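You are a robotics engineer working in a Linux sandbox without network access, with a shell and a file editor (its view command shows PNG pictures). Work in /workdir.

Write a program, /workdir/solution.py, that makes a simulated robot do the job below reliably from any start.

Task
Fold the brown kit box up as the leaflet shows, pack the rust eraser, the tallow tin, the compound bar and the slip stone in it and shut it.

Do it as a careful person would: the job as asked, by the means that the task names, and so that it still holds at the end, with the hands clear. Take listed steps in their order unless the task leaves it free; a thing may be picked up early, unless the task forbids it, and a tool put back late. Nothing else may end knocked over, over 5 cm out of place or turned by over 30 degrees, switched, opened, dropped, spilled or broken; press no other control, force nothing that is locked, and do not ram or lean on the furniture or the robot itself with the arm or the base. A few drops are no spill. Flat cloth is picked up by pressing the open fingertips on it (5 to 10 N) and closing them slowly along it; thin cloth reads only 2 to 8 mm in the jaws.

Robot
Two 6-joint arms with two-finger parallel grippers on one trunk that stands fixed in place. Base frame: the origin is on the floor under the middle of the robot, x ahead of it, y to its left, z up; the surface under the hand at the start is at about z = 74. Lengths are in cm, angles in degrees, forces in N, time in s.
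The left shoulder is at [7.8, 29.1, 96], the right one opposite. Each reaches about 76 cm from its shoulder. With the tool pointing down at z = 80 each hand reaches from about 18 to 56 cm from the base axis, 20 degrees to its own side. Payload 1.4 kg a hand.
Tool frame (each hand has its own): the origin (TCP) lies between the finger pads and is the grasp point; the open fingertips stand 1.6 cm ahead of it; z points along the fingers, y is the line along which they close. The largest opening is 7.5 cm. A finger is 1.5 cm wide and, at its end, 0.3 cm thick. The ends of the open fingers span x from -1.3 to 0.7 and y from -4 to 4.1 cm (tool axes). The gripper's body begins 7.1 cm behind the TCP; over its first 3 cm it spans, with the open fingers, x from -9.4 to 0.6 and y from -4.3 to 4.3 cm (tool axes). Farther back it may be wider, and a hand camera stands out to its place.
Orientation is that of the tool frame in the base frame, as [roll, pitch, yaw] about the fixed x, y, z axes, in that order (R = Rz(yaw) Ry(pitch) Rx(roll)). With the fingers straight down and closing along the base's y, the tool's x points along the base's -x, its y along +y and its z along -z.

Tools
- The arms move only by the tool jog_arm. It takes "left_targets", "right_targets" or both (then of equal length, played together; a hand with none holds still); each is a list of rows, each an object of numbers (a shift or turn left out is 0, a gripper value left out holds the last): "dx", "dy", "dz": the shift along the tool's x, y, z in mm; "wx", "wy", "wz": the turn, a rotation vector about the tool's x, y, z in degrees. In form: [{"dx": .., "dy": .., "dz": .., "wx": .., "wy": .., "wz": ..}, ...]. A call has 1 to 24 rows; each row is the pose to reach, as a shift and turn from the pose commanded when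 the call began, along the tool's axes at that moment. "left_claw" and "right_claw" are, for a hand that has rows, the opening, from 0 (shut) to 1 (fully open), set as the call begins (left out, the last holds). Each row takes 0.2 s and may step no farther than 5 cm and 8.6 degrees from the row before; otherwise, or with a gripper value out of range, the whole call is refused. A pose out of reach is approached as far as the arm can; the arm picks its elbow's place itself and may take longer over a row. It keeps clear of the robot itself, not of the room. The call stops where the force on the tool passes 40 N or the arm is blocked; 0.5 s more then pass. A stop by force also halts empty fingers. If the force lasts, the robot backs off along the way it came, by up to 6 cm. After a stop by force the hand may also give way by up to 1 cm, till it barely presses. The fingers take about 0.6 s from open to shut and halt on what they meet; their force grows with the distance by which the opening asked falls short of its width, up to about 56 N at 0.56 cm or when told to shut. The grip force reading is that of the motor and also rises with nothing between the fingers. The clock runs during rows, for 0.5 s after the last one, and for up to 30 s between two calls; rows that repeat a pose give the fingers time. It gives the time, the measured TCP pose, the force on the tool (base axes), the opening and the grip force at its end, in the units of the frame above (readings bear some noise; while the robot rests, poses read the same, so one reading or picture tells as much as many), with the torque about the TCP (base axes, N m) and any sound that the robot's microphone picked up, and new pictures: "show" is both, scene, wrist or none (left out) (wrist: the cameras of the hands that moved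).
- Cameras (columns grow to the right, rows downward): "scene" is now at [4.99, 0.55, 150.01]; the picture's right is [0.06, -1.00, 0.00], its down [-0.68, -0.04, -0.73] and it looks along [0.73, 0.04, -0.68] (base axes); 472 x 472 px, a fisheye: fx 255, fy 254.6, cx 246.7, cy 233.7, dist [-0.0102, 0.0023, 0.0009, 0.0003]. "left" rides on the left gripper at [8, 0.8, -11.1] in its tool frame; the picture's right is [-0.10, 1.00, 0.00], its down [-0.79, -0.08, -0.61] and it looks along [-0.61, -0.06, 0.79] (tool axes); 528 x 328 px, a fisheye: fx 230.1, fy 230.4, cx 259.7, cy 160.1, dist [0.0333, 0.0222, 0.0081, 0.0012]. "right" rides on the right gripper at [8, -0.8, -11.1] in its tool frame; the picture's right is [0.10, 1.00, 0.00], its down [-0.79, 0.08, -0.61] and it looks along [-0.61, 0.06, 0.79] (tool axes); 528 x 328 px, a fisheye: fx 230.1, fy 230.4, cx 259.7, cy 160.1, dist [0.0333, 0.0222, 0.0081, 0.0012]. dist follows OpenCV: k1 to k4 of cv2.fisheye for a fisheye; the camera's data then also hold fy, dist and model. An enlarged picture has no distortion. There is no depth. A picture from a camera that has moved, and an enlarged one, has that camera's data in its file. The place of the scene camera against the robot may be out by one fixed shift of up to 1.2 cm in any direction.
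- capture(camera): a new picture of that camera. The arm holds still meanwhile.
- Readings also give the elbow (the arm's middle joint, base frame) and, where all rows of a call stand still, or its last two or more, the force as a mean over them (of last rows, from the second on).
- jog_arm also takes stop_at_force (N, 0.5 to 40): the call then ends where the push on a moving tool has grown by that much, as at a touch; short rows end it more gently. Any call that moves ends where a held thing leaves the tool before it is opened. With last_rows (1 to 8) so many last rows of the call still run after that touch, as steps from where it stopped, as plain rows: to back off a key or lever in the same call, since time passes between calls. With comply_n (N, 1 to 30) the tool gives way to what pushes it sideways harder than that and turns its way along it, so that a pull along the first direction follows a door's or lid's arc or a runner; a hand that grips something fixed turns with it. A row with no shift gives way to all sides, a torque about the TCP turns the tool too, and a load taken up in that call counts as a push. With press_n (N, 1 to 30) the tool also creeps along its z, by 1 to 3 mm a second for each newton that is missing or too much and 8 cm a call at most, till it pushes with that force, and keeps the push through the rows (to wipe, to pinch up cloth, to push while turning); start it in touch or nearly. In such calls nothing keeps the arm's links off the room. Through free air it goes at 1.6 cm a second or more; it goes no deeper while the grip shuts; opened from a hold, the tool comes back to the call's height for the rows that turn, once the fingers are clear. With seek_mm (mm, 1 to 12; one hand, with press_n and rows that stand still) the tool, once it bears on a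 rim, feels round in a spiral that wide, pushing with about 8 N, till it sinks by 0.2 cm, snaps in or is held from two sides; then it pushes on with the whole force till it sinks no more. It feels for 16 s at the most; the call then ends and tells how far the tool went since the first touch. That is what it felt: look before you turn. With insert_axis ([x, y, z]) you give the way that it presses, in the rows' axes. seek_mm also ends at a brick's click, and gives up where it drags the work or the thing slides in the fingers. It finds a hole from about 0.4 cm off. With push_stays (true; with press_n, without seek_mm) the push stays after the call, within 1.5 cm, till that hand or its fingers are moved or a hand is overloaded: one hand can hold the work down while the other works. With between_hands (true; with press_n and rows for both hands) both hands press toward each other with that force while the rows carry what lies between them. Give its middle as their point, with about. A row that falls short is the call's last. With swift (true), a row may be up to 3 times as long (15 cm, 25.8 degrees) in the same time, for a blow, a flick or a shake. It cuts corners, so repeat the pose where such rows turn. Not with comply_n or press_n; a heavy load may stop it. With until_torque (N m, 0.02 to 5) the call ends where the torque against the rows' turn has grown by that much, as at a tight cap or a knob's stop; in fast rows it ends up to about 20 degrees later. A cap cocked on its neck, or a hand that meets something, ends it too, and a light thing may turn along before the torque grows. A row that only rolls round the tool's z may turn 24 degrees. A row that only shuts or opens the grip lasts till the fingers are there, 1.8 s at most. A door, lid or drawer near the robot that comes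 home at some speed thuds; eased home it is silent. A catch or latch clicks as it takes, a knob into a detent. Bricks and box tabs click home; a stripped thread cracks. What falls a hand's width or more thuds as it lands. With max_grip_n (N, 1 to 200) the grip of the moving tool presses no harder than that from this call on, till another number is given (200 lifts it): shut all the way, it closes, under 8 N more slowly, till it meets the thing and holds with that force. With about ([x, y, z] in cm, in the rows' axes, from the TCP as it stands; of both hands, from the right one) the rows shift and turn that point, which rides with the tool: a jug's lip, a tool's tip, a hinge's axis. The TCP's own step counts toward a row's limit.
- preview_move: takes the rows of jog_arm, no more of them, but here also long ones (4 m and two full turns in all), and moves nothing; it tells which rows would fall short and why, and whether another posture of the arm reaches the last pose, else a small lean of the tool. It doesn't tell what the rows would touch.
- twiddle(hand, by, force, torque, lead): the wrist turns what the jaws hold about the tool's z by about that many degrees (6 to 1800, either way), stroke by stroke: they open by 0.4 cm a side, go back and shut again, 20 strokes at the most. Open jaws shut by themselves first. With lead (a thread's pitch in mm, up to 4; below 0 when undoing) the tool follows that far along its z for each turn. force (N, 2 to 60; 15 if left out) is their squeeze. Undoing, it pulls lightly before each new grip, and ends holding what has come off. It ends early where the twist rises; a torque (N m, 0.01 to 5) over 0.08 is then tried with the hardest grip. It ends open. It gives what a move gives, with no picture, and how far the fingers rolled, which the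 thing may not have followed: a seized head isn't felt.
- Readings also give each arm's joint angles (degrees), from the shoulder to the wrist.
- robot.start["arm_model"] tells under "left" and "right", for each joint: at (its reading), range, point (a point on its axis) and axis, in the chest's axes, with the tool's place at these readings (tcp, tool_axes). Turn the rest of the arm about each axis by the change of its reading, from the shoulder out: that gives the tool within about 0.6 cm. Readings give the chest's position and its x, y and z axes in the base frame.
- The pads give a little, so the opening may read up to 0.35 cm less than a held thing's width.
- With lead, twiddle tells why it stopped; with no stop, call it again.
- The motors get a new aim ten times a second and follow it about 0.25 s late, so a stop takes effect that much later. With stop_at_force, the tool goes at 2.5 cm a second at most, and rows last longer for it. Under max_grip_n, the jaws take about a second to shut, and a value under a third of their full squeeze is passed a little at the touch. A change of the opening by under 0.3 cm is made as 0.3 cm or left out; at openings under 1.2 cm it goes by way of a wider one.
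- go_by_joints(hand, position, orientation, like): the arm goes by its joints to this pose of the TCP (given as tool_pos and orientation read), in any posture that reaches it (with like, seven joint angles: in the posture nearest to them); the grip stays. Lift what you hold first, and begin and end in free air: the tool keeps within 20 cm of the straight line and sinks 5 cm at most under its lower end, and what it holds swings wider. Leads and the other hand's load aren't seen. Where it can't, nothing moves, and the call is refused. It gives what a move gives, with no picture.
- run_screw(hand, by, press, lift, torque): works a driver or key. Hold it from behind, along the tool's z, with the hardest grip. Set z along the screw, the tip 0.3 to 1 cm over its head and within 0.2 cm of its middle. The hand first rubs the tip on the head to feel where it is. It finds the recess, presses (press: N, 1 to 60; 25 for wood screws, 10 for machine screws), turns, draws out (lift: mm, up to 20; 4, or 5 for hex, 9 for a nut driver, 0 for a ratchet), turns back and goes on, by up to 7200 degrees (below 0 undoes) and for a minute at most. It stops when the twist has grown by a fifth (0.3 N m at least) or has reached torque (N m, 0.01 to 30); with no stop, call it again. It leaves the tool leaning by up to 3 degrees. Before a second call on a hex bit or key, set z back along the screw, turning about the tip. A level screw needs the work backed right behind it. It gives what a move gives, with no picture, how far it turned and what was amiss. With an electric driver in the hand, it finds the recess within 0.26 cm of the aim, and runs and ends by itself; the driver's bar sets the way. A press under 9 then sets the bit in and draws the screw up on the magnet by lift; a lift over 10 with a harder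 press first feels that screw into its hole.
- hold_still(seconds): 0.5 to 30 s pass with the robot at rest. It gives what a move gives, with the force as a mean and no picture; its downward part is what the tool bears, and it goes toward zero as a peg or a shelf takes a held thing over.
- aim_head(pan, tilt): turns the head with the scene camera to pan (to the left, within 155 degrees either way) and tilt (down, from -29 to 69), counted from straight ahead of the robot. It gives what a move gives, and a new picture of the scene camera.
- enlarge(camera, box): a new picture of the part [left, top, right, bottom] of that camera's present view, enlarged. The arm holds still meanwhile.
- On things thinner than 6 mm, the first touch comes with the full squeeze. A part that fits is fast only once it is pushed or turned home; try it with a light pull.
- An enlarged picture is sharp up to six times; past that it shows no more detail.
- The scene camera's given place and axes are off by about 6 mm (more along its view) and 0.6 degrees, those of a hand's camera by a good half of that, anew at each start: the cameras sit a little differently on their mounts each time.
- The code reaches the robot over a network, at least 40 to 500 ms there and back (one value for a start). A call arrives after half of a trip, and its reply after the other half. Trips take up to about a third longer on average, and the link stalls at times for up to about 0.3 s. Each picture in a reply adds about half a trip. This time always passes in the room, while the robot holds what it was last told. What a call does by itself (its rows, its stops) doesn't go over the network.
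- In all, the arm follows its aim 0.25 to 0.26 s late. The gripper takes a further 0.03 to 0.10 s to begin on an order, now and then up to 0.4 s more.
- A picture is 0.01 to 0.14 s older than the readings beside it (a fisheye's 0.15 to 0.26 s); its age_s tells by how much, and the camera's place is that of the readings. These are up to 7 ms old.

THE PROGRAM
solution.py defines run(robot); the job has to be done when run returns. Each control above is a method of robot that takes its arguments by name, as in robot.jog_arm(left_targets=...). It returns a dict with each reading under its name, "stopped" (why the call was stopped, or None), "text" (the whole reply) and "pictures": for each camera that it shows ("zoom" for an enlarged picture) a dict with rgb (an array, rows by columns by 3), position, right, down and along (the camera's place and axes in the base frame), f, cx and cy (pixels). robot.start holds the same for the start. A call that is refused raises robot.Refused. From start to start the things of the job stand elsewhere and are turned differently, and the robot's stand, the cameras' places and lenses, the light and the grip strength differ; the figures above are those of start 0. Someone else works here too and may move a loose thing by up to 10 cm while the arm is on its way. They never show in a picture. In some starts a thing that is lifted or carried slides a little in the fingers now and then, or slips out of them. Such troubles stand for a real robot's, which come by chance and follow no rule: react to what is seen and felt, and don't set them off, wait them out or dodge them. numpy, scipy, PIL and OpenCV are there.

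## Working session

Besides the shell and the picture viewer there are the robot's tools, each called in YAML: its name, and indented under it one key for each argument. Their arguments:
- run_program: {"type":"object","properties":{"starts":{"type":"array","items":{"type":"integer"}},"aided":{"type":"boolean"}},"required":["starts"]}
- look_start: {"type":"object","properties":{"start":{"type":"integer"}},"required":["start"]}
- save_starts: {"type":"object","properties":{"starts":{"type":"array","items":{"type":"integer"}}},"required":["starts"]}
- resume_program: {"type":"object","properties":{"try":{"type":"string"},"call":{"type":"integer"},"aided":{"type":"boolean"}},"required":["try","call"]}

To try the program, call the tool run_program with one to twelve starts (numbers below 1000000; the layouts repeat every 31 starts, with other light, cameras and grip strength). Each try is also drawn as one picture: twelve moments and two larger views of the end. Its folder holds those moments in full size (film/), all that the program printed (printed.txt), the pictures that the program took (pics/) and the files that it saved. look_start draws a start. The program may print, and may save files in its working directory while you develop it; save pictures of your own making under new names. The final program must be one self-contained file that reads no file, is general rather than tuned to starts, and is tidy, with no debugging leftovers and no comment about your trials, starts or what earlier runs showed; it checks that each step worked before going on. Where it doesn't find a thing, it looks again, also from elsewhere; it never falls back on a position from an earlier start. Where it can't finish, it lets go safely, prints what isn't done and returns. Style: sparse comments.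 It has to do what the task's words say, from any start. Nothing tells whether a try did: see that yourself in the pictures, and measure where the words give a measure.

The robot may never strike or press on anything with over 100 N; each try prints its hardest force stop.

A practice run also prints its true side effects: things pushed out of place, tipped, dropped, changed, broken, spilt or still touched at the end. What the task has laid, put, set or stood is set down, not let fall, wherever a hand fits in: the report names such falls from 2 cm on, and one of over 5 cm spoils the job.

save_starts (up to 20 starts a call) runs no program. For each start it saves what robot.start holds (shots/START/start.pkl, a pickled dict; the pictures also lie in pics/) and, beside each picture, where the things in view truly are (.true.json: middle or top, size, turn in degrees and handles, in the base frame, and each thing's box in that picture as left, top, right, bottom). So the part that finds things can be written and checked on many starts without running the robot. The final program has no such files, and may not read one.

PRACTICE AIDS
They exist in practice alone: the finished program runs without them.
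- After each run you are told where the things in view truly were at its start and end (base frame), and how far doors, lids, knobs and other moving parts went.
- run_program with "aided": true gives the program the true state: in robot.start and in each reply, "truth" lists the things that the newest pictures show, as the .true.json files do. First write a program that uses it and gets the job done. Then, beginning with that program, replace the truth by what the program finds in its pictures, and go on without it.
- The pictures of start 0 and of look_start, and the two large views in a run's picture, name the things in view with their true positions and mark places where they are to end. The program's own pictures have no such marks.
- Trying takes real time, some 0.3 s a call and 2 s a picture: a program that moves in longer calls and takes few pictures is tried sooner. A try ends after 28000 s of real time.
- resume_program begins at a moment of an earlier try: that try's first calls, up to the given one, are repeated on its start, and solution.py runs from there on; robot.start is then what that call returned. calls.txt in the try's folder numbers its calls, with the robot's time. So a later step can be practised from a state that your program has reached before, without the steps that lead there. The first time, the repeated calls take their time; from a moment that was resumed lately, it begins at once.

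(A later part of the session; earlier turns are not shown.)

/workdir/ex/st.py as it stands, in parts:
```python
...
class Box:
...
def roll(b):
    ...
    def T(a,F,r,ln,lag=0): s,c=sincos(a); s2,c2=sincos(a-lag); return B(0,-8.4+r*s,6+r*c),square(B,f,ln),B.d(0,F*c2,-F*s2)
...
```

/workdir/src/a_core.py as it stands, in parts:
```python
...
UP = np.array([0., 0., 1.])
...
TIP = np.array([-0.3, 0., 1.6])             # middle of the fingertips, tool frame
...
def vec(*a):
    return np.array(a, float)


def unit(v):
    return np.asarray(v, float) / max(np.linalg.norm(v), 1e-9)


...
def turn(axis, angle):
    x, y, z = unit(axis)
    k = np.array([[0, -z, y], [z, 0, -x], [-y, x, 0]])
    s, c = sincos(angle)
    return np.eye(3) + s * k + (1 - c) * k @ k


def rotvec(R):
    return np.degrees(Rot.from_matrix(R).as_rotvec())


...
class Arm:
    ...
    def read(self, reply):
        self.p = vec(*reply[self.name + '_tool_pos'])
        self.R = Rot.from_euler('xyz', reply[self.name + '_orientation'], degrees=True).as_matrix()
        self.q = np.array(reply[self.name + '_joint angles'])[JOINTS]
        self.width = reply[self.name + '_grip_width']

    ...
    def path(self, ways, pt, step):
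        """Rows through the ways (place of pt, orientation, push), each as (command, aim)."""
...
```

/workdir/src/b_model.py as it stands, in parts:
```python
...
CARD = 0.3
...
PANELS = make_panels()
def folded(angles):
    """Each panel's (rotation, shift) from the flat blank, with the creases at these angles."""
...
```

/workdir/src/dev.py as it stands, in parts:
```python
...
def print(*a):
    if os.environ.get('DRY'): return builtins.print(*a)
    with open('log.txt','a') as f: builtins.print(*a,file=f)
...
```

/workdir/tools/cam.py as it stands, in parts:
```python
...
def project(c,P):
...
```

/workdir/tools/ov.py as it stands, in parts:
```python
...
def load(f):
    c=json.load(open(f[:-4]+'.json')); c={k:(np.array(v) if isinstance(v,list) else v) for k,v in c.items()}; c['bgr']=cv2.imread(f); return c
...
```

```bash
cd /workdir && cat tools/mk.py tools/log.sh tools/sh.sh tools/cam.py tools/ov.py tools/mont.py; ls runs/046_start3 runs/046_start3/pics; cat runs/046_start3/log.txt; cat runs/046_start3/calls.txt | cut -c1-150 | tail -5
```

```text
#!/usr/bin/env python3
# mk.py files... [@run:mark]
import sys,pickle,glob
src=open('/workdir/src/a_core.py').read()+open('/workdir/src/b_model.py').read()+open('/workdir/src/dev.py').read()
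for a in sys.argv[1:]:
    if a[0]=='@':
        r,m=a[1:].split(':'); d=glob.glob('/workdir/runs/%s*'%r)[0]
        res=pickle.load(open(d+'/mark_%s.pkl'%m,'rb')); res['model']=pickle.load(open('/workdir/shots/0/start.pkl','rb'))['arm_model']
        src+='\nRES=%r\n'%res; print(d.split('/')[-1],res['n'])
    else: src+=open(a).read()
open('/workdir/solution.py','w').write(src)
#!/bin/bash
R=$(ls -d /workdir/runs/* | sort | tail -1); [ -n "$RUN" ] && R=$(ls -d /workdir/runs/$RUN*| tail -1)
cat $R/log.txt | sed -E 's/ +/ /g; s/\[ /[/g; s/ \]/]/g' | cut -c1-200 | sed -n "${1:-p}"
#!/bin/bash
# usage: sh.sh cols scale pattern [sed selection]
R=$(ls -d /workdir/runs/* | sort | tail -1); [ -n "$RUN" ] && R=$(ls -d /workdir/runs/$RUN*| tail -1)
python3 /workdir/tools/mont.py /tmp/a.png $1 $2 $(ls $R/pics/*.png | grep -v /000_ | grep -E "$3" | sed -n "${4:-p}")
import numpy as np, cv2
def project(c,P):
    W=np.asarray(P,float)-c['position']
    x,y,z=W@c['right'],W@c['down'],W@c['along']
    if c.get('model')=='fisheye':
        r=np.hypot(x,y); t=np.arctan2(r,z); k=c['dist']
        d=t*(1+k[0]*t**2+k[1]*t**4+k[2]*t**6+k[3]*t**8)/np.maximum(r,1e-9)
        return np.stack([c['f']*x*d+c['cx'],c['fy']*y*d+c['cy']],-1)
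    z=np.maximum(z,1e-6)
    return np.stack([c['f']*x/z+c['cx'],c.get('fy',c['f'])*y/z+c['cy']],-1)
def top(c,x0=0,x1=100,y0=-75,y1=75,S=3,z=74):
    yy,xx=np.meshgrid(np.arange(y1,y0,-1/S),np.arange(x1,x0,-1/S))
    uv=project(c,np.stack([xx,yy,np.full_like(xx,z)],-1)).astype('f')
    return cv2.remap(c['rgb'],uv[...,0],uv[...,1],cv2.INTER_LINEAR)
import sys,json,cv2,numpy as np
sys.path.insert(0,'/workdir/tools'); from cam import project
def load(f):
    c=json.load(open(f[:-4]+'.json')); c={k:(np.array(v) if isinstance(v,list) else v) for k,v in c.items()}; c['bgr']=cv2.imread(f); return c
def ov(f,x,y,yaw,S=2):
    c=load(f); im=cv2.resize(c['bgr'],None,fx=S,fy=S,interpolation=cv2.INTER_CUBIC); a=np.radians(yaw); R=np.array([[np.cos(a),-np.sin(a)],[np.sin(a),np.cos(a)]])
    L=[((u,-14.2),(u,14.2)) for u in(-15.2,-9.64,9.64)]+[((-15.2,v),(9.64,v)) for v in(-8.5,8.5,14.2,-14.2)]+[((-9.2,30.5),(9.2,30.5))]
    for p,q in L:
        P=np.linspace(p,q,60)@R.T+[x,y]; uv=project(c,np.c_[P,np.full(60,74.3)])
        for u in uv: cv2.circle(im,(int((u[0]+.5)*S),int((u[1]+.5)*S)),1,(255,0,0),-1)
    return im
import sys
from PIL import Image, ImageDraw
import os
def mont(files,out,cols=2,scale=1.0):
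    ims=[Image.open(f).convert('RGB') for f in files]
    ims=[i.resize((int(i.width*scale),int(i.height*scale)),Image.LANCZOS) for i in ims]
    w=max(i.width for i in ims); 
    rows=[ims[k:k+cols] for k in range(0,len(ims),cols)]
    hs=[max(i.height for i in r) for r in rows]
    M=Image.new('RGB',(w*cols,sum(hs)))
    d=ImageDraw.Draw(M)
    for k,(i,f) in enumerate(zip(ims,files)):
        x,y=w*(k%cols),sum(hs[:k//cols])
        M.paste(i,(x,y)); d.text((x+3,y+3),os.path.basename(f),fill=(255,255,0))
    M.save(out)
if __name__=='__main__':
    mont(sys.argv[4:],sys.argv[1],int(sys.argv[2]),float(sys.argv[3]))
runs/046_start3:
calls.txt
film
film.png
log.txt
pics
printed.txt
shots.pkl
solution.py

runs/046_start3/pics:
000_left.json
000_left.png
000_right.json
000_right.png
000_scene.json
000_scene.png
002_scene.json
002_scene.png
003_zoom.json
003_zoom.png
004_zoom.json
004_zoom.png
005_zoom.json
005_zoom.png
009_left.json
009_left.png
011_left.json
011_left.png
014_left.json
014_left.png
016_left.json
016_left.png
018_left.json
018_left.png
021_left.json
021_left.png
024_left.json
024_left.png
027_left.json
027_left.png
028_zoom.json
028_zoom.png
036_right.json
036_right.png
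038_right.json
038_right.png
041_right.json
041_right.png
043_right.json
043_right.png
045_right.json
045_right.png
048_right.json
048_right.png
051_right.json
051_right.png
054_right.json
054_right.png
055_zoom.json
055_zoom.png
  [7]  left hand out of reach, approached as far as the arm can: row 15 (row 15: the arm can't take that pose from this posture; short by 0.6 cm and 1.0 degrees)
[21] 4N l at [-0.5 -4.1  0.5] off [-0.5 -0.1 -0.2] F [-0.2  0.1 -4.1] w 0.0
[23] 15N l at [-0.5 -4.3  0.3] off [-0.1 -0.2 -0.2] F [ -0.3   0.2 -14.8] w 0.0
[43] 4N r at [-0.1  4.3  0.6] off [-0.1  0.3 -0.1] F [ 0.2 -0.6 -4.5] w 0.0
[45] 15N r at [-0.2  4.6  0.4] off [-0.1  0.3 -0.2] F [ -0.2  -0.1 -14.6] w 0.0
45 65.8 s capture
46 66.1 s enlarge
47 67.5 s jog_arm
48 69.5 s jog_arm
49 74.3 s jog_arm
```

```bash
cd /workdir && python3 tools/mont.py /tmp/a.png 3 0.9 runs/046_start{3,4,8,9,10,24}/pics/002_scene.png && python3 tools/mont.py /tmp/b.png 3 0.7 runs/046_start{3,4,8,9,10,24}/pics/003_zoom.png; python3 -c "
from PIL import Image
print(Image.open('/workdir/runs/046_start3/pics/003_zoom.png').size,Image.open('/workdir/runs/046_start3/pics/004_zoom.png').size)"; cat runs/046_start3/pics/003_zoom.json
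```

```text
(472, 472) (472, 472)
{"position": [3.24, 0.01, 147.68], "right": [0.0013, -1.0, 0.0], "down": [-0.8475, -0.0011, -0.5308], "along": [0.5308, 0.0007, -0.8475], "f": 328.2, "cx": 237.2, "cy": 242.4, "age_s": 0.239}
```

View /tmp/a.png

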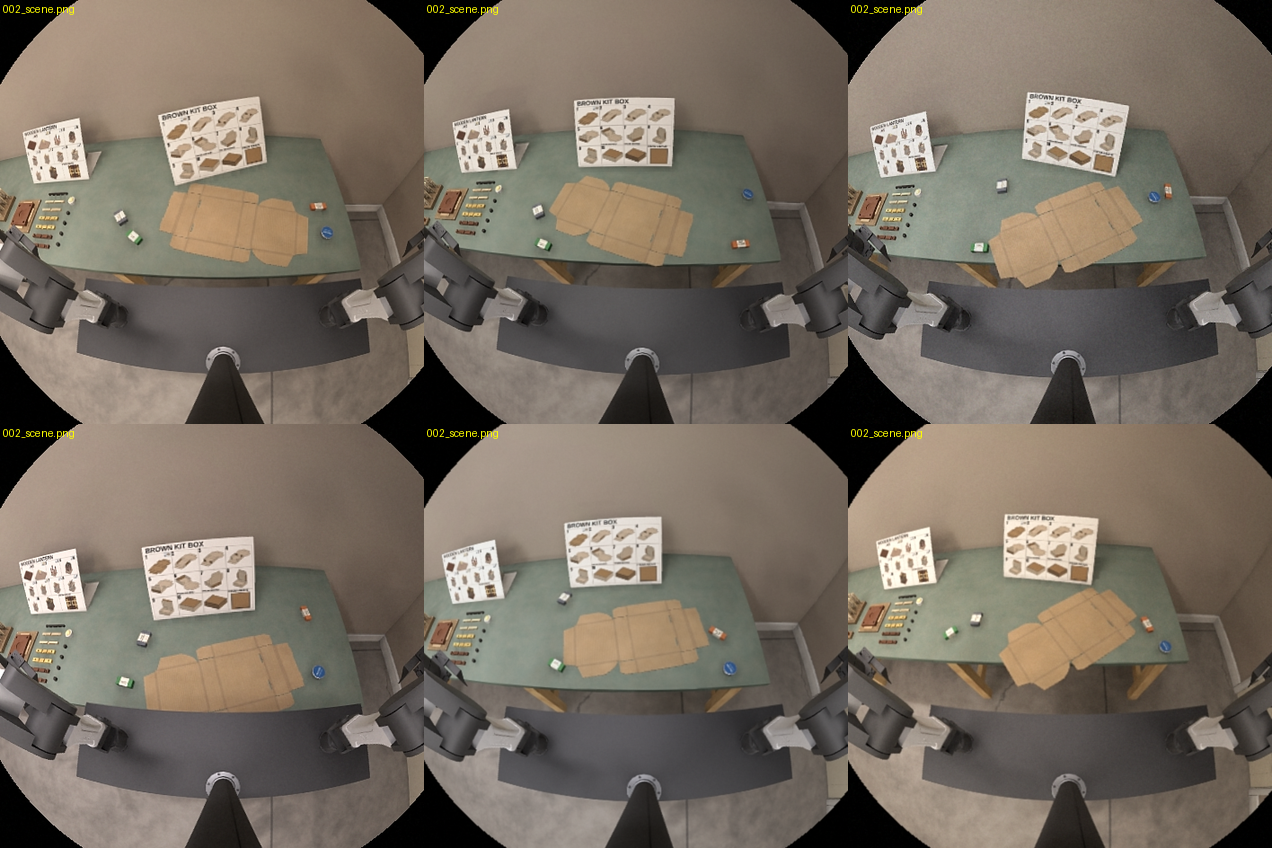

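View /tmp/b.png

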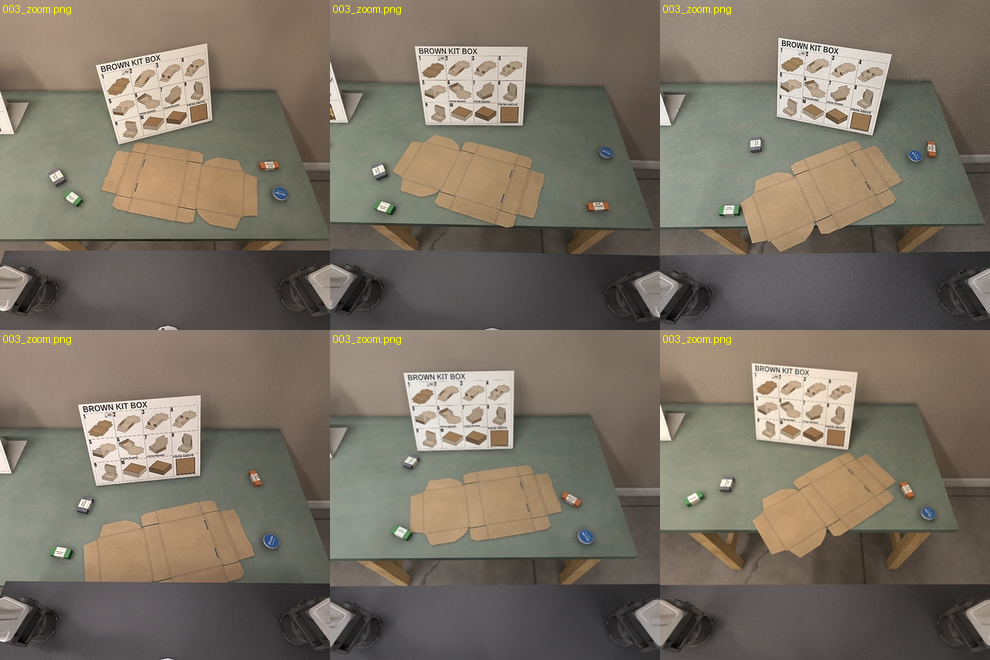

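```bash
cd /workdir && ls runs/002_start1/pics runs/004_start0/pics pics | head -60; cat shots/0/pics/000_scene.true.json | head -c 2500
```

```text
pics:

runs/002_start1/pics:
000_left.json
000_left.png
000_right.json
000_right.png
000_scene.json
000_scene.png

runs/004_start0/pics:
000_left.json
000_left.png
000_right.json
000_right.png
000_scene.json
000_scene.png
003_scene.json
003_scene.png
004_zoom.json
004_zoom.png
005_zoom.json
005_zoom.png
006_zoom.json
006_zoom.png
007_zoom.json
007_zoom.png
008_zoom.json
008_zoom.png
009_zoom.json
009_zoom.png
010_scene.json
010_scene.png
011_zoom.json
011_zoom.png
{"time_s": 0.0, "things": [{"name": "brown kit box", "centre": [46.4, 2.5, 74.1], "size": [19.3, 17.3, 0.3], "yaw": -3.0, "tilt": 0, "foot_top_z": [74.0, 74.3], "box": [221, 288, 280, 343]}, {"name": "rust eraser", "centre": [40.8, 32.9, 75.3], "size": [6.4, 4.0, 2.0], "yaw": -51.0, "tilt": 0, "foot_top_z": [74.3, 76.3], "box": [149, 311, 173, 332]}, {"name": "brown kit box inside", "top": [46.5, 2.7, 74.3], "size": [16.6, 13.6], "yaw": -3.0}, {"name": "tallow tin", "centre": [44.9, -46.7, 75.0], "size": [5.2, 5.2, 2.0], "yaw": -155.0, "tilt": 0, "foot_top_z": [74.0, 76.0], "box": [382, 305, 398, 323]}, {"name": "compound bar", "centre": [56.7, 34.5, 75.3], "size": [6.6, 3.0, 2.0], "yaw": 19.0, "tilt": 5, "foot_top_z": [74.0, 76.6], "box": [162, 275, 169, 289]}, {"name": "slip stone", "centre": [48.6, -35.4, 74.9], "size": [7.0, 2.6, 1.8], "yaw": -125.0, "tilt": 0, "foot_top_z": [74.0, 75.8], "box": [349, 298, 371, 316]}, {"name": "brown kit box left front ear", "centre": [33.4, -8.0, 74.1], "handles": [[34.4, -10.4, 74.1]], "moves": "turns", "axis": [-1.0, 0.06, 0.0], "pivot": [33.5, -5.1, 74.1], "now": 0.0, "shut_open": [90.0, 0.0], "box": [275, 343, 296, 359]},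 {"name": "brown kit box left back ear", "centre": [34.7, 14.4, 74.1], "handles": [[35.9, 16.6, 74.1]], "moves": "turns", "axis": [1.0, -0.06, 0.0], "pivot": [34.4, 11.5, 74.1], "now": 0.0, "shut_open": [90.0, 0.0], "box": [202, 337, 224, 353]}, {"name": "brown kit box inner wall", "centre": [45.5, -15.0, 74.1], "handles": [[45.4, -16.9, 74.1]], "moves": "turns", "axis": [-1.0, 0.06, 0.0], "pivot": [45.6, -12.3, 74.1], "now": 0.0, "shut_open": [90.0, 0.0], "box": [296, 298, 317, 344]}, {"name": "brown kit box wall top", "centre": [45.6, -12.0, 74.1], "moves": "turns", "axis": [-1.0, 0.06, 0.0], "pivot": [45.7, -11.6, 74.1], "now": 0.0, "shut_open": [90.0, 0.0], "box": [294, 321, 298, 343]}, {"name": "brown kit box front wall", "centre": [45.8, -8.9, 74.1], "moves": "turns", "axis": [-1.0, 0.06, 0.0], "pivot": [46.0, -6.1, 74.1], "now": -0.0, "shut_open": [90.0, 0.0], "box": [277, 292, 298, 345]}, {"name": "brown kit box left side", "centre": [34.0, 3.2, 74.1], "moves": "turns", "axis": [0.06, 1.0, 0.0], "pivot": [36.8, 3.1, 74.1], "now": 0.0, "shut_open": [90.0, 0.0], "box": [220, 337, 277, 359]}, {"name": "brown kit box left lid wing", "centre": [36.4, 25.8, 74.1], "handles": [[34.7, 27.2, 74.1]], "moves": "turns", "axis": [0.06, 1.0, 0.0], "pivot": [38.5, 25.3, 74.1], "now": 0.0, "shut_open": [9
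```

```bash
cd /workdir && python3 tools/mont.py /tmp/a.png 3 1.0 runs/004_start0/pics/00[4-9]_zoom.png
```

```text
(no output)
```

View /tmp/a.png

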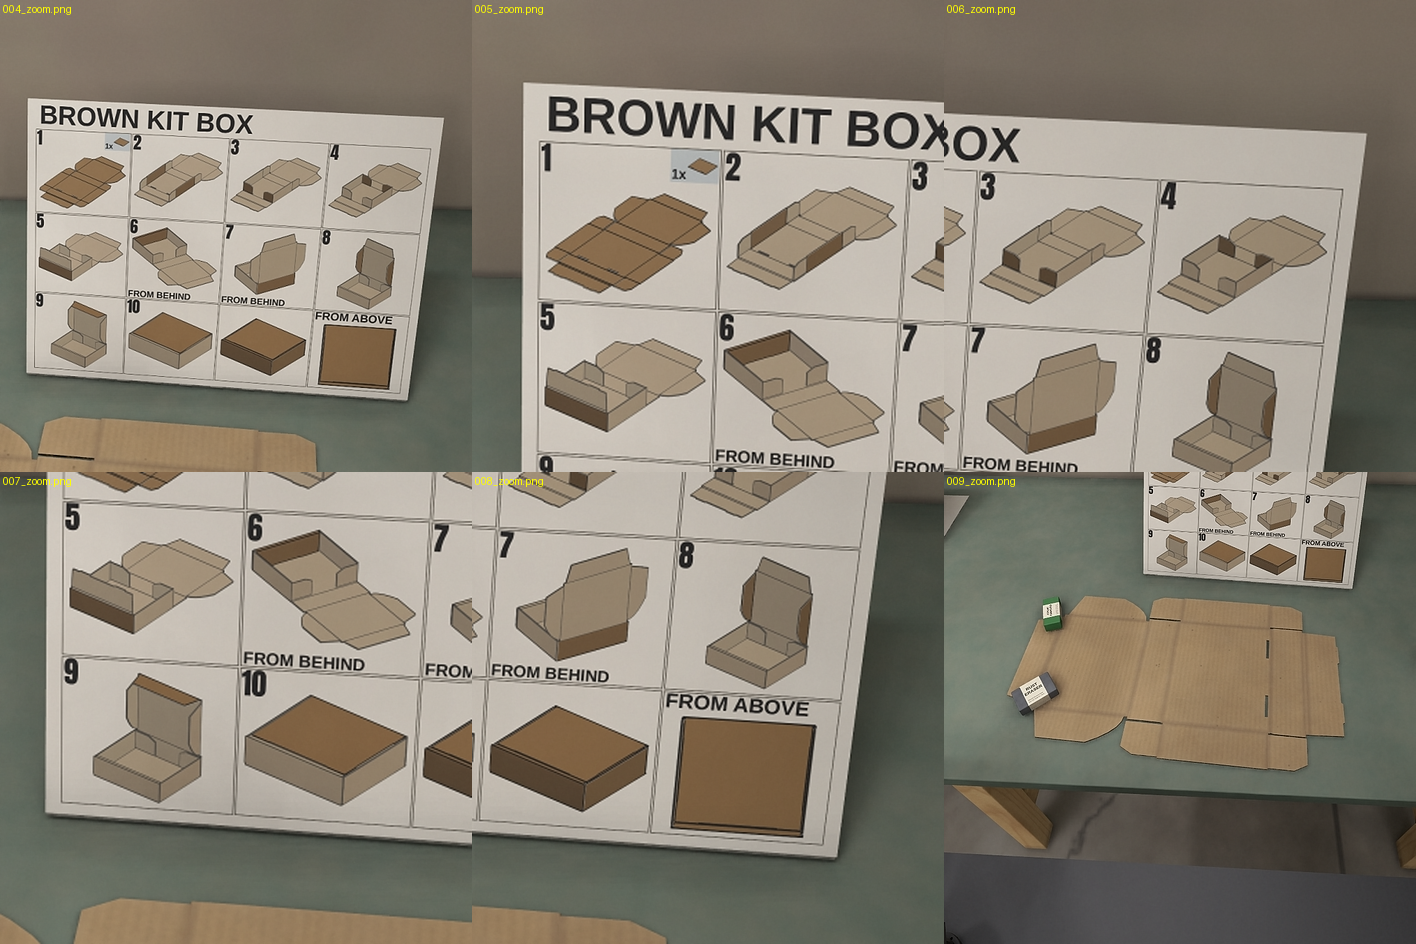

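```bash
cd /workdir && python3 tools/mont.py /tmp/a.png 3 0.8 $(ls runs/046_start4/pics/*_{left,right}.png | grep -v 000_ | sort | sed -n '1,7p;9,13p')
```

```text
(no output)
```

View /tmp/a.png

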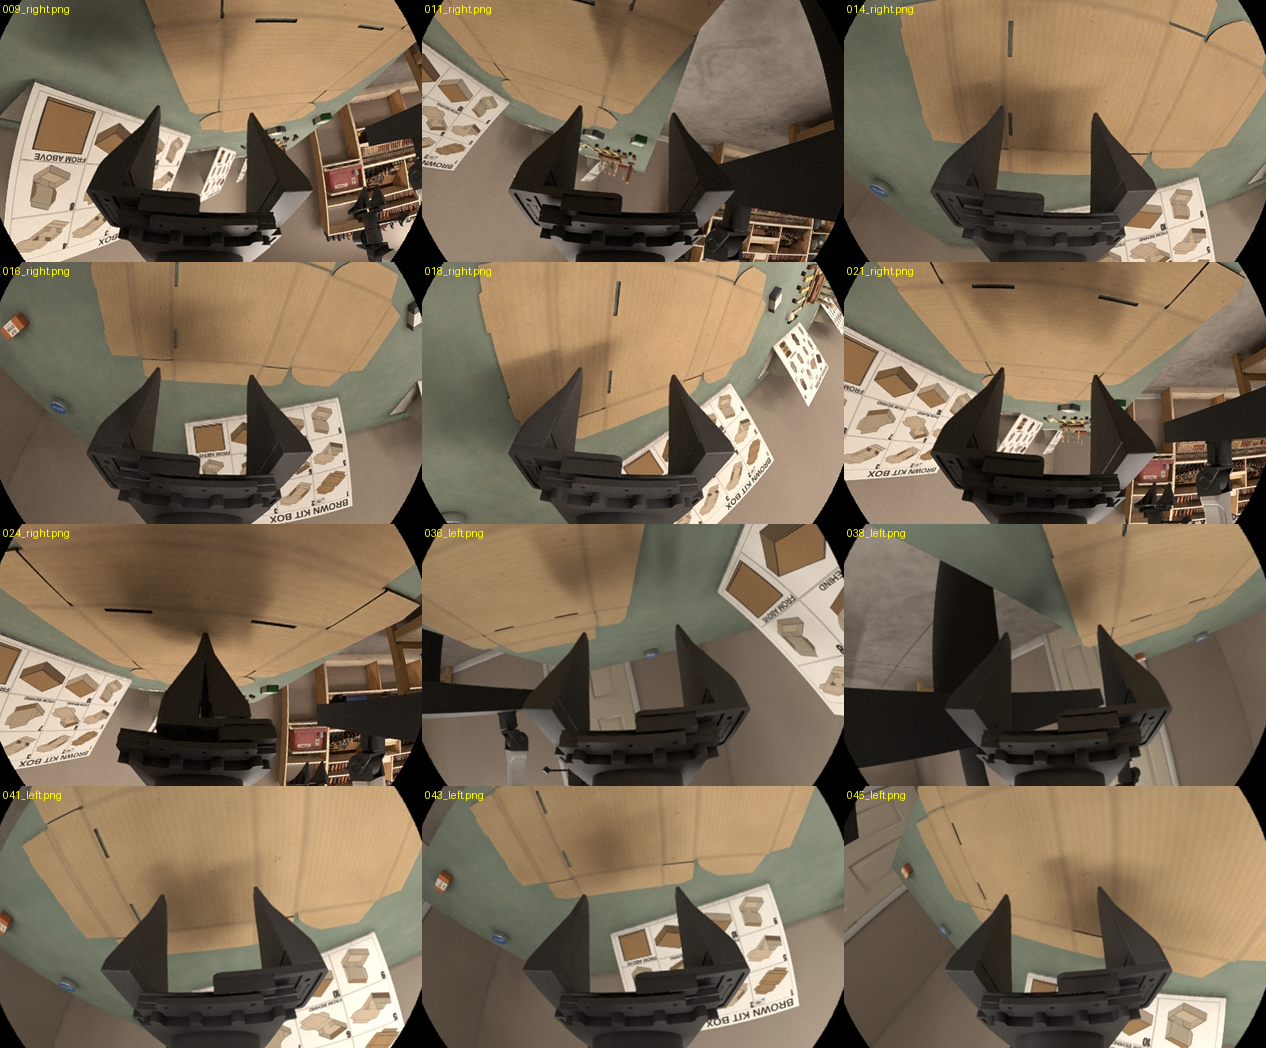

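```bash
cd /workdir && cat > /tmp/col.py <<'E'
import pickle,json,sys,numpy as np,cv2
sys.path.insert(0,'/workdir/tools'); from cam import project
np.set_printoptions(precision=2,suppress=True,linewidth=200)
for s in list(range(0,34,2))+[62]:
    st=pickle.load(open(f'shots/{s}/start.pkl','rb')); T=json.load(open(f'shots/{s}/pics/000_scene.true.json'))['things']
    b=[t for t in T if t['name']=='brown kit box'][0]; line='%2d'%s
    for n in ('scene','left','right'):
        c=st['pictures'][n]; c={k:(np.array(v) if isinstance(v,list) else v) for k,v in c.items()}
        L=np.log(cv2.GaussianBlur(c['rgb'],(0,0),1).astype('f')+4); a=L[...,0]-L[...,1]; y=L[...,1]-L[...,2]
        g=np.mgrid[-8:8:.5,-8:8:.5].reshape(2,-1).T+b['centre'][:2]; px=project(c,np.c_[g,np.full(len(g),74.3)]).astype(int)
        ok=(px[:,0]>0)&(px[:,1]>0)&(px[:,0]<a.shape[1])&(px[:,1]<a.shape[0]); px=px[ok]
        v=np.c_[a[px[:,1],px[:,0]],y[px[:,1],px[:,0]],np.exp(L[px[:,1],px[:,0],1])]; v=v[v[:,0]+v[:,1]>0.3]
        m=(a<-0.04)&(L[...,1]>4); t=np.median(np.c_[a[m],y[m],np.exp(L[...,1][m])],0)
        line+=' | %s %s'%(np.median(v,0) if len(v) else '-',t)
    print(line)
E
python3 /tmp/col.py 2>/dev/null
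```

```text
 0 | [  0.17   0.27 146.5 ] [ -0.06   0.11 122.  ] | [  0.17   0.26 195.  ] [ -0.05   0.11 190.  ] | [  0.19   0.28 155.  ] [ -0.05   0.13 133.  ]
 2 | [  0.18   0.27 146.  ] [ -0.06   0.1  135.  ] | [  0.16   0.26 136.  ] [ -0.07   0.08 141.  ] | [  0.11   0.21 168.  ] [ -0.12   0.06 137.  ]
 4 | [  0.19   0.29 135.  ] [ -0.05   0.12 127.  ] | [  0.19   0.31 140.  ] [ -0.05   0.15 143.  ] | [  0.22   0.32 155.  ] [ -0.12   0.18 114.  ]
 6 | [  0.19   0.33 157.  ] [ -0.05   0.17 142.  ] | [  0.18   0.31 178.  ] [ -0.05   0.14 176.  ] | [  0.18   0.29 158.  ] [ -0.05   0.14 138.  ]
 8 | [  0.18   0.27 137.  ] [ -0.05   0.1  139.  ] | [  0.2    0.27 156.  ] [ -0.05   0.1  163.  ] | [  0.18   0.26 168.  ] [ -0.05   0.11 144.  ]
10 | [  0.18   0.27 140.  ] [ -0.06   0.1  120.  ] | [  0.22   0.3  153.  ] [ -0.22   0.16 124.  ] | [  0.21   0.28 146.5 ] [ -0.1    0.12 112.  ]
12 | [  0.2    0.32 182.  ] [ -0.04   0.16 138.  ] | [  0.23   0.32 164.  ] [ -0.25   0.39 152.  ] | [  0.2    0.31 165.  ] [ -0.05   0.18 134.  ]
14 | [  0.16   0.3  148.  ] [ -0.07   0.13 128.  ] | [  0.16   0.3  144.  ] [ -0.07   0.13 150.  ] | [  0.18   0.29 168.  ] [ -0.05   0.14 152.  ]
16 | [  0.21   0.3  123.  ] [ -0.05   0.13 120.  ] | [  0.13   0.26 136.  ] [ -0.12   0.09 142.  ] | [  0.19   0.3  154.  ] [ -0.05   0.14 127.  ]
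18 | [  0.19   0.29 136.  ] [ -0.05   0.13 133.  ] | [  0.21   0.3  152.  ] [ -0.04   0.13 158.  ] | [  0.22   0.31 145.  ] [ -0.22  -0.16 104.  ]
20 | [  0.25   0.33 118.  ] [-0.16  0.21 90.  ] | [  0.15   0.3  163.  ] [ -0.09   0.13 158.  ] | [  0.26   0.33 130.  ] [-0.29 -0.24 82.  ]
22 | [  0.19   0.28 114.  ] [ -0.07   0.11 119.  ] | [  0.17   0.28 146.  ] [ -0.07   0.11 160.  ] | [  0.17   0.28 123.  ] [ -0.07   0.11 102.  ]
24 | [  0.23   0.33 133.  ] [ -0.07   0.16 101.  ] | [  0.22   0.31 141.  ] [ -0.05   0.15 118.  ] | [  0.22   0.33 150.  ] [ -0.06   0.18 105.  ]
26 | [  0.2   0.3 130. ] [ -0.05   0.13 118.  ] | [  0.17   0.29 144.  ] [ -0.06   0.13 134.  ] | [  0.14   0.23 150.  ] [ -0.09   0.08 107.  ]
28 | [  0.28   0.37 131.  ] [-0.14 -0.15 87.  ] | [  0.21   0.35 142.  ] [ -0.05   0.18 126.  ] | [  0.22   0.32 155.  ] [-0.05  0.18 96.  ]
30 | [  0.16   0.25 120.  ] [-0.09  0.08 98.  ] | [  0.18   0.26 137.  ] [ -0.06   0.09 128.  ] | [  0.19   0.26 133.  ] [ -0.05   0.1  109.  ]
32 | [  0.16   0.24 136.  ] [ -0.08   0.07 120.  ] | [  0.17   0.25 152.  ] [ -0.07   0.08 154.  ] | [  0.19   0.25 160.  ] [ -0.05   0.09 138.  ]
62 | [  0.23   0.33 140.  ] [-0.17 -0.09 93.5 ] | [  0.2    0.29 171.  ] [ -0.04   0.14 125.  ] | [  0.23   0.34 144.  ] [-0.22 -0.09 98.  ]
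```

```bash
cd /workdir && cat > src/c_see.py <<'E'

TABLE = 74.0


def make_edges():
    """Points along each panel's outline, and the outline's direction there."""
    edges = {}
    for name, (_, _, _, outline) in PANELS.items():
        corners = np.c_[outline, np.full(len(outline), CARD / 2)]
        points, ways = [], []
        for a, b in zip(corners, np.roll(corners, -1, 0)):
            n = int(np.linalg.norm(b - a) / 0.6) + 1
            points += [a + (b - a) * (i + 0.5) / n for i in range(n)]
            ways += [unit(b - a)] * n
        edges[name] = np.array(points), np.array(ways)
    return edges


EDGES = make_edges()


class View:
    """A picture, and the camera that took it."""

    def __init__(self, picture):
        self.camera = picture
        self.origin = vec(*picture['position'])
        self.axes = Rot.from_matrix(np.array([picture[k] for k in ('right', 'down', 'along')])).as_matrix()
        self.rgb = np.asarray(picture['rgb'])
        log = np.log(cv2.GaussianBlur(self.rgb.astype(np.float32), (0, 0), 0.8) + 4)
        self.light = log[..., 1]
        self.hue = np.dstack([log[..., 0] - log[..., 1], log[..., 1] - log[..., 2]])
        brown = (np.abs(self.hue - (0.21, 0.3)) < (0.1, 0.11)).all(-1) & (self.light > 4.3)
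        self.balance(brown)

    def balance(self, card):
        """Sorts the pixels into card and table, by the colour of those known to be card."""
        hue, light = ((np.median(self.hue[card], 0), np.median(self.light[card])) if card.sum() > 200
                      else (vec(0.2, 0.3), 5))
        off = (self.hue - hue).astype(np.float32)
        self.tone = np.clip(1 + off @ np.float32([2.9, 1.9]), 0, 1) * (self.light > light - 1.2)
        self.table = (np.linalg.norm(off + (0.25, 0.16), axis=-1) < 0.085) & (self.light > light - 1.2)

    def project(self, points):
        c = self.camera
        x, y, z = np.moveaxis((points - self.origin) @ self.axes.T, -1, 0)
        r = np.maximum(np.hypot(x, y), 1e-9)
        t = np.minimum(np.arctan2(r, z), 1.4)
        if c.get('model') == 'fisheye':
            t = t * (1 + sum(k * t ** (2 * i + 2) for i, k in enumerate(c['dist'])))
        else:
            t = np.tan(t)
        return np.stack([c['f'] * x * t / r + c['cx'], c.get('fy', c['f']) * y * t / r + c['cy']], -1)

    @staticmethod
    def sample(image, pixels):
        pixels = pixels.astype(np.float32)
        flat = pixels if pixels.ndim == 3 else pixels[None]
        out = cv2.remap(image.astype(np.float32), flat[..., 0], flat[..., 1], cv2.INTER_LINEAR)
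        return out if pixels.ndim == 3 else out[0]


def outline(R, t, angles, names=PANELS):
    """The edges of these panels in the room: {name: (points, directions, the panel's normal)}"""
    poses = folded(angles)
    out = {}
    for name in names:
        Q, shift = R @ poses[name][0], R @ poses[name][1] + t
        out[name] = EDGES[name][0] @ Q.T + shift, EDGES[name][1] @ Q.T, Q[:, 2]
    return out


def match(view, R, t, angles, reach, names=PANELS):
    """Where the box's rim against the table is seen: (points of the box, pixels, normals), and how many were sought."""
    edges = outline(R, t, angles)
    mask = np.zeros(view.light.shape, np.uint8)
    for points, _, normal in edges.values():
        for face in (-1, 1):
            cv2.fillPoly(mask, [np.int32(view.project(points + face * CARD / 2 * normal) * 16)], 1, shift=4)
    mask = cv2.morphologyEx(mask, cv2.MORPH_CLOSE, np.ones((5, 5)))
    points, ways = (np.vstack([edges[n][i] for n in names]) for i in (0, 1))
    faces = np.vstack([np.tile(edges[n][2], (len(edges[n][0]), 1)) for n in names]) * CARD / 2
    at = view.project(points)
    normal = (view.project(points + 0.05 * ways) - at)[:, ::-1] * (1, -1)
    normal /= np.maximum(np.linalg.norm(normal, axis=1, keepdims=True), 1e-9)
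    thick = ((view.project(points + faces) - at) * normal).sum(1)
    gap = (np.abs(thick) + 2.5)[:, None] * normal
    side = view.sample(mask, at - gap) - view.sample(mask, at + gap)
    inside = ((at > 4) & (at < np.array(mask.shape[::-1]) - 5)).all(1)
    keep = (np.abs(side) > 0.9) & inside
    points = (points + faces * np.sign(thick * side)[:, None])[keep]
    if not len(points):
        return points, at[keep], at[keep], 0
    normal, at = (normal * np.sign(side)[:, None])[keep], view.project(points)
    steps = np.arange(-reach - 3, reach + 3.1, 0.5)
    line = at[:, None] + normal[:, None] * steps[:, None]
    tone, table = view.sample(view.tone, line), view.sample(view.table, line)
    crossing = (tone[:, 6:-7] > 0.5) & (tone[:, 7:-6] <= 0.5) & (tone[:, 1:-12] > 0.7) & (table[:, 12:-1] > 0.5)
    i = np.where(crossing, np.abs(steps[6:-7]), 1e3).argmin(1)
    rows = np.arange(len(i))
    a, b = tone[rows, i + 6], tone[rows, i + 7]
    found = at + normal * (steps[i + 6] + 0.5 * (a - 0.5) / np.maximum(a - b, 1e-6))[:, None]
    seen = crossing[rows, i]
    return (points[seen] - t) @ R, found[seen], normal[seen], len(points)
E
cat > tools/lib2.py <<'E'
import sys,os,pickle,glob,json
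os.environ['DRY']='1'
exec(''.join(open(f).read() for f in sorted(glob.glob('/workdir/src/[a-z]_*.py'))))
np.set_printoptions(precision=2,suppress=True,linewidth=200)
def loadpic(f):
    c=json.load(open(f[:-4]+'.json')); c['rgb']=cv2.imread(f)[...,::-1].copy(); return c
def draw(view,R,t,angles={},S=2,extra=None):
    im=cv2.resize(view.rgb[...,::-1],None,fx=S,fy=S,interpolation=cv2.INTER_CUBIC)
    for n,(P,_,_) in outline(R,t,angles).items():
        for u in view.project(P): cv2.circle(im,(int((u[0]+.5)*S),int((u[1]+.5)*S)),1,(255,0,0),-1)
    if extra is not None:
        for u in extra: cv2.circle(im,(int((u[0]+.5)*S),int((u[1]+.5)*S)),1,(0,0,255),-1)
    return im
def fit6(view,R,t,free=range(6),reaches=(30,20,10,5,3,2)):
    free=list(free)
    for reach in reaches:
        P,px,n,N=match(view,R,t,{},reach)
        def pose(x):
            d=np.zeros(6); d[free]=x; return Rot.from_rotvec(np.radians(d[3:])).as_matrix()@R,t+d[:3]
        def res(x):
            Q,s=pose(x); return np.r_[((view.project(P@Q.T+s)-px)*n).sum(1),x*0.05]
        r=least_squares(res,np.zeros(len(free)),loss='soft_l1',f_scale=max(0.5,reach/6)); R,t=pose(r.x)
    return R,t,len(P),N,np.median(np.abs(r.fun)),px
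E
cat > /tmp/t1.py <<'E'
exec(open('/workdir/tools/lib2.py').read())
ims=[]
for s in (3,4,8,9,10):
    D=pickle.load(open(f'runs/046_start{s}/shots.pkl','rb')); print('start',s)
    b=D[0]['box']; R0=turn(UP,b['yaw']); t0=vec(*b['centre'][:2],74)
    for z in ('003','004','005'):
        v=View(loadpic(f'runs/046_start{s}/pics/{z}_zoom.png')); R,t,n,N,e,px=fit6(v,R0,t0,(0,1,5),(12,8,4,2))
        print('  zoom',z,t-t0,rotvec(R@R0.T),n,N,'%.2f'%e)
        if s==4 and z=='004': ims.append(draw(v,R,t,extra=px))
    for d in D:
        b=d['box']; R0=turn(UP,b['yaw']); t0=vec(*b['centre'][:2],74)
        v=View(d['cam']); R,t,n,N,e,px=fit6(v,R0,t0)
        tip=d['p']+d['R']@TIP; true=R0@R.T@(tip-t)+t0
        print('  %s %-6s'%(d['hand'][0],d['tag']),'tip err',true-tip,'rot',rotvec(R0@R.T),n,N,'%.2f'%e,'z %.2f'%(true[2]-74))
        if s==4 and d['tag']=='sq0hi' and d['hand']=='right': ims.append(draw(v,R,t,extra=px))
cv2.imwrite('/tmp/a.png',ims[1]); cv2.imwrite('/tmp/b.png',ims[0])
E
time python3 /tmp/t1.py
```

```text
start 3
  zoom 003 [ 0.69 -0.38  0.  ] [0.   0.   0.41] 285 289 0.44
  zoom 004 [ 0.69 -0.53  0.  ] [0.   0.   0.66] 160 163 0.67
  zoom 005 [ 0.63 -0.26  0.  ] [0.   0.   0.59] 210 211 0.68
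  l far    tip err [ 1.73 -0.57  1.68] rot [-0.75 -5.67  0.29] 188 202 0.14 z 10.84
  l near   tip err [-0.22 -0.33  0.5 ] rot [-0.67 -3.49  0.25] 176 198 0.13 z 5.64
  l sq0    tip err [ 0.27 -0.46 -0.32] rot [-0.93 -3.26 -0.44] 130 178 0.17 z 5.33
  l sq0hi  tip err [ 0.54 -0.43 -0.12] rot [-1.26 -3.24 -0.32] 174 193 0.24 z 14.82
  l sq30   tip err [ 0.39 -0.04 -0.4 ] rot [ 0.39 -3.57 -0.27] 172 221 0.12 z 5.20
  l lean   tip err [ 0.05 -0.28  0.24] rot [-0.36 -3.52  0.23] 162 219 0.12 z 5.38
  l 4N     tip err [ 0.09 -0.24  0.4 ] rot [-0.69 -3.66  0.01] 148 221 0.09 z 0.88
  l 15N    tip err [ 0.13 -0.45  0.56] rot [-1.24 -3.69 -0.02] 147 224 0.09 z 0.89
  r far    tip err [-0.76 -1.66  0.51] rot [ 0.51  0.56 -2.86] 146 153 0.14 z 7.04
  r near   tip err [-0.71 -1.82  0.54] rot [ 1.06  0.92 -2.26] 137 153 0.15 z 6.35
  r sq0    tip err [-0.57  0.01  0.71] rot [ 0.78 -1.24 -2.8 ] 140 189 0.23 z 6.81
  r sq0hi  tip err [-0.67  0.42  0.59] rot [ 0.82 -1.37 -3.38] 189 197 0.25 z 16.11
  r sq30   tip err [-0.49 -0.54  0.8 ] rot [ 1.14 -0.12 -2.3 ] 126 169 0.24 z 7.29
  r lean   tip err [-0.6  -1.13  0.58] rot [ 0.55  0.65 -2.77] 142 175 0.14 z 6.22
  r 4N     tip err [-0.57 -1.15  0.67] rot [ 0.79  0.53 -2.62] 162 198 0.18 z 1.29
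  r 15N    tip err [-0.4  -0.87  0.88] rot [ 1.42  0.1  -2.47] 160 197 0.14 z 1.26
start 4
  zoom 003 [ 0.11 -0.01  0.  ] [ 0.    0.   -1.11] 268 283 0.61
  zoom 004 [ 0.1  -0.12  0.  ] [ 0.    0.   -1.07] 227 234 0.84
  zoom 005 [-0.11  0.18  0.  ] [ 0.    0.   -0.64] 113 143 0.40
  r far    tip err [-0.42 -0.79  0.56] rot [ 2.36 -2.04  0.98] 178 204 0.10 z 6.55
  r near   tip err [-0.71 -0.53  0.44] rot [ 1.95 -0.74  1.93] 175 197 0.09 z 6.41
  r sq0    tip err [-0.54  0.55  0.28] rot [ 2.89 -1.23  0.46] 160 206 0.19 z 6.46
  r sq0hi  tip err [-0.41  0.55 -0.03] rot [ 3.04 -0.87  0.73] 190 201 0.25 z 15.36
  r sq30   tip err [-0.47  0.06  0.99] rot [ 2.57 -2.38  1.28] 175 218 0.12 z 7.07
  r lean   tip err [-0.39 -0.36  0.53] rot [ 2.14 -1.14  1.18] 165 221 0.13 z 6.73
  r 4N     tip err [-0.32 -0.23  0.66] rot [ 2.53 -1.56  1.62] 158 242 0.14 z 0.94
  r 15N    tip err [-0.17  0.01  0.86] rot [ 3.18 -1.83  1.63] 159 238 0.11 z 0.87
  l far    tip err [2.84 0.05 3.71] rot [-2.21 -9.93 -2.9 ] 58 134 0.17 z 9.29
  l near   tip err [-31.39 -17.39  -9.84] rot [-7.71 -8.69 53.37] 0 0 0.00 z -3.66
  l sq0    tip err [-0.04 -0.7   0.35] rot [-1.27 -3.98 -3.96] 148 183 0.26 z 6.60
  l sq0hi  tip err [ 0.1  -0.68  0.65] rot [-0.73 -4.1  -3.38] 177 182 0.25 z 16.42
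  l sq30   tip err [ 0.26  0.03 -0.24] rot [-0.67 -5.42 -3.71] 123 168 0.21 z 5.85
  l lean   tip err [ 0.33 -0.37  0.53] rot [-0.7  -5.21 -2.45] 124 170 0.11 z 6.23
  l 4N     tip err [ 0.31 -0.24  0.59] rot [-0.92 -5.55 -2.99] 107 175 0.12 z 1.13
  l 15N    tip err [1.43 2.92 0.67] rot [-3.02 -4.89 -4.78] 104 207 0.37 z 1.08
start 8
  zoom 003 [0.57 0.44 0.  ] [0.   0.   0.96] 195 289 0.54
  zoom 004 [0.44 0.96 0.  ] [0.   0.   1.23] 122 199 0.16
  zoom 005 [0.59 0.34 0.  ] [0.   0.   0.74] 150 187 0.57
  r far    tip err [ 0.32 -0.45  0.45] rot [-0.35 -0.2  -1.47] 88 194 0.12 z 6.10
  r near   tip err [ 0.21 -0.35  0.65] rot [-0.04 -0.74 -0.81] 109 198 0.10 z 6.50
  r sq0    tip err [0.4  0.03 0.46] rot [-0.55 -0.56 -1.35] 118 179 0.22 z 6.60
  r sq0hi  tip err [0.32 0.25 0.56] rot [-0.76 -0.3  -1.63] 142 189 0.25 z 16.57
  r sq30   tip err [ 0.52 -0.12  0.16] rot [-0.82 -0.43 -0.76] 107 205 0.11 z 6.06
  r lean   tip err [0.48 0.11 0.55] rot [-0.49 -0.28 -1.47] 95 216 0.09 z 6.34
  r 4N     tip err [0.3  0.15 0.65] rot [-0.18 -0.53 -1.15] 113 229 0.09 z 1.42
  r 15N    tip err [0.32 0.36 0.83] rot [ 0.28 -0.49 -1.1 ] 112 227 0.12 z 1.39
  l far    tip err [-0.16  1.67 -0.56] rot [ 2.92  0.47 -1.11] 137 154 0.14 z 5.90
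  l near   tip err [ 0.69  2.32 -0.67] rot [ 3.88 -0.56 -1.39] 129 158 0.13 z 5.36
  l sq0    tip err [-0.18  0.95  0.22] rot [ 2.61  1.08 -3.14] 142 205 0.29 z 6.44
  l sq0hi  tip err [-0.16  0.88 -0.04] rot [ 3.14  1.15 -2.55] 169 188 0.29 z 15.66
  l sq30   tip err [-0.2   0.92 -0.57] rot [ 2.89  0.72 -2.43] 129 172 0.24 z 5.16
  l lean   tip err [ 0.39  1.75 -0.58] rot [ 3.31  0.27 -1.23] 121 186 0.09 z 5.67
  l 4N     tip err [ 0.37  1.51 -0.4 ] rot [ 3.4  -0.03 -1.43] 136 189 0.19 z 0.98
  l 15N    tip err [ 0.51  1.24 -0.1 ] rot [ 2.87 -0.63 -1.47] 138 191 0.19 z 0.99
start 9
  zoom 003 [-0.07 -0.68  0.  ] [ 0.    0.   -0.42] 186 290 0.39
  zoom 004 [-0.12 -1.04  0.  ] [ 0.    0.   -0.64] 101 166 0.29
  zoom 005 [-0.22 -0.56  0.  ] [ 0.   0.  -0.3] 119 194 0.38
  r far    tip err [ 0.2  -0.03 -0.26] rot [-1.87  0.9   2.71] 96 204 0.14 z 5.96
  r near   tip err [ 0.57 -0.95 -0.36] rot [-2.52  0.5   2.54] 94 202 0.09 z 5.49
  r sq0    tip err [ 0.63 -0.4  -0.02] rot [-2.56  0.73  3.26] 121 181 0.23 z 6.20
  r sq0hi  tip err [ 0.7  -0.7  -0.12] rot [-3.17  1.3   2.77] 151 215 0.22 z 15.72
  r sq30   tip err [ 0.67 -0.01 -0.29] rot [-1.59  1.03  3.18] 120 218 0.13 z 5.98
  r lean   tip err [ 0.39 -0.09 -0.26] rot [-2.57  1.37  2.4 ] 100 221 0.09 z 5.85
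  r 4N     tip err [ 0.41  0.09 -0.12] rot [-2.29  1.17  2.69] 101 223 0.10 z 1.03
  r 15N    tip err [0.46 0.3  0.05] rot [-1.79  0.99  2.9 ] 106 225 0.13 z 1.05
  l far    tip err [ 0.25 -0.93  0.68] rot [-0.83 -7.71 -2.3 ] 118 141 0.17 z 6.95
  l near   tip err [-0.18 -1.74  1.17] rot [-2.59 -5.91 -2.73] 114 146 0.17 z 7.07
  l sq0    tip err [ 0.   -1.29 -0.32] rot [-2.28 -4.81 -4.89] 137 176 0.25 z 5.92
  l sq0hi  tip err [ 0.04 -1.44 -0.11] rot [-1.74 -4.21 -4.23] 174 189 0.28 z 15.41
  l sq30   tip err [ 0.38 -0.97  0.1 ] rot [-1.12 -7.27 -3.52] 123 167 0.28 z 6.28
  l lean   tip err [ 0.23 -1.55  0.96] rot [-2.06 -6.57 -2.52] 113 155 0.13 z 7.21
  l 4N     tip err [ 2.8   2.72 -0.07] rot [-6.3  -4.97 -8.04] 97 210 0.50 z -0.16
  l 15N    tip err [1.72 2.85 0.57] rot [-6.48 -5.84 -8.76] 112 212 0.36 z 0.15
start 10
  zoom 003 [-0.73  0.62  0.  ] [0.   0.   0.06] 281 288 0.52
  zoom 004 [-0.84  0.49  0.  ] [ 0.   0.  -0.2] 200 204 0.82
  zoom 005 [-0.7   0.73  0.  ] [ 0.    0.   -0.11] 170 172 0.74
  r far    tip err [-0.54 -0.69 -0.72] rot [-2.39  1.56  0.88] 168 200 0.10 z 4.67
  r near   tip err [3.07 0.39 1.97] rot [-0.61 -3.32  1.14] 179 199 0.12 z 7.94
  r sq0    tip err [ 2.24  0.37 -2.13] rot [-7.15 15.6  -7.22] 63 148 0.37 z 4.20
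  r sq0hi  tip err [-0.09 -0.35 -0.37] rot [-1.9   0.83  1.43] 165 181 0.20 z 15.61
  r sq30   tip err [ 0.21  0.13 -0.06] rot [-1.35  0.91  1.94] 158 216 0.11 z 6.04
  r lean   tip err [-0.11 -0.41 -0.14] rot [-2.36  1.63  1.09] 160 224 0.11 z 5.62
  r 4N     tip err [-0.18 -0.24 -0.02] rot [-1.98  1.02  1.61] 161 235 0.15 z 1.06
  r 15N    tip err [-0.11  0.04  0.26] rot [-1.44  0.6   1.75] 161 234 0.15 z 1.01
  l far    tip err [ 0.02  0.81 -0.7 ] rot [ 1.14  0.95 -0.7 ] 138 152 0.16 z 5.09
  l near   tip err [ 1.08  0.06 -0.06] rot [ 1.   -0.1  -1.34] 140 151 0.16 z 5.85
  l sq0    tip err [-0.43  1.08 -0.64] rot [ 1.07  2.04 -1.78] 125 184 0.24 z 3.49
  l sq0hi  tip err [-0.01  1.02 -0.61] rot [ 0.88  1.34 -1.5 ] 177 189 0.26 z 15.09
  l sq30   tip err [ 0.82  0.53 -0.22] rot [-0.15 -0.1  -1.69] 121 170 0.23 z 6.17
  l lean   tip err [ 0.54  0.45 -0.55] rot [ 1.06  1.05 -0.96] 142 175 0.15 z 5.16
  l 4N     tip err [ 0.53  0.37 -0.38] rot [ 1.01  0.69 -1.12] 148 181 0.18 z 0.71
  l 15N    tip err [ 0.69  0.1  -0.04] rot [ 0.44  0.23 -1.36] 148 181 0.16 z 0.73
real	0m4.332s
user	0m4.227s
sys	0m0.203s
```

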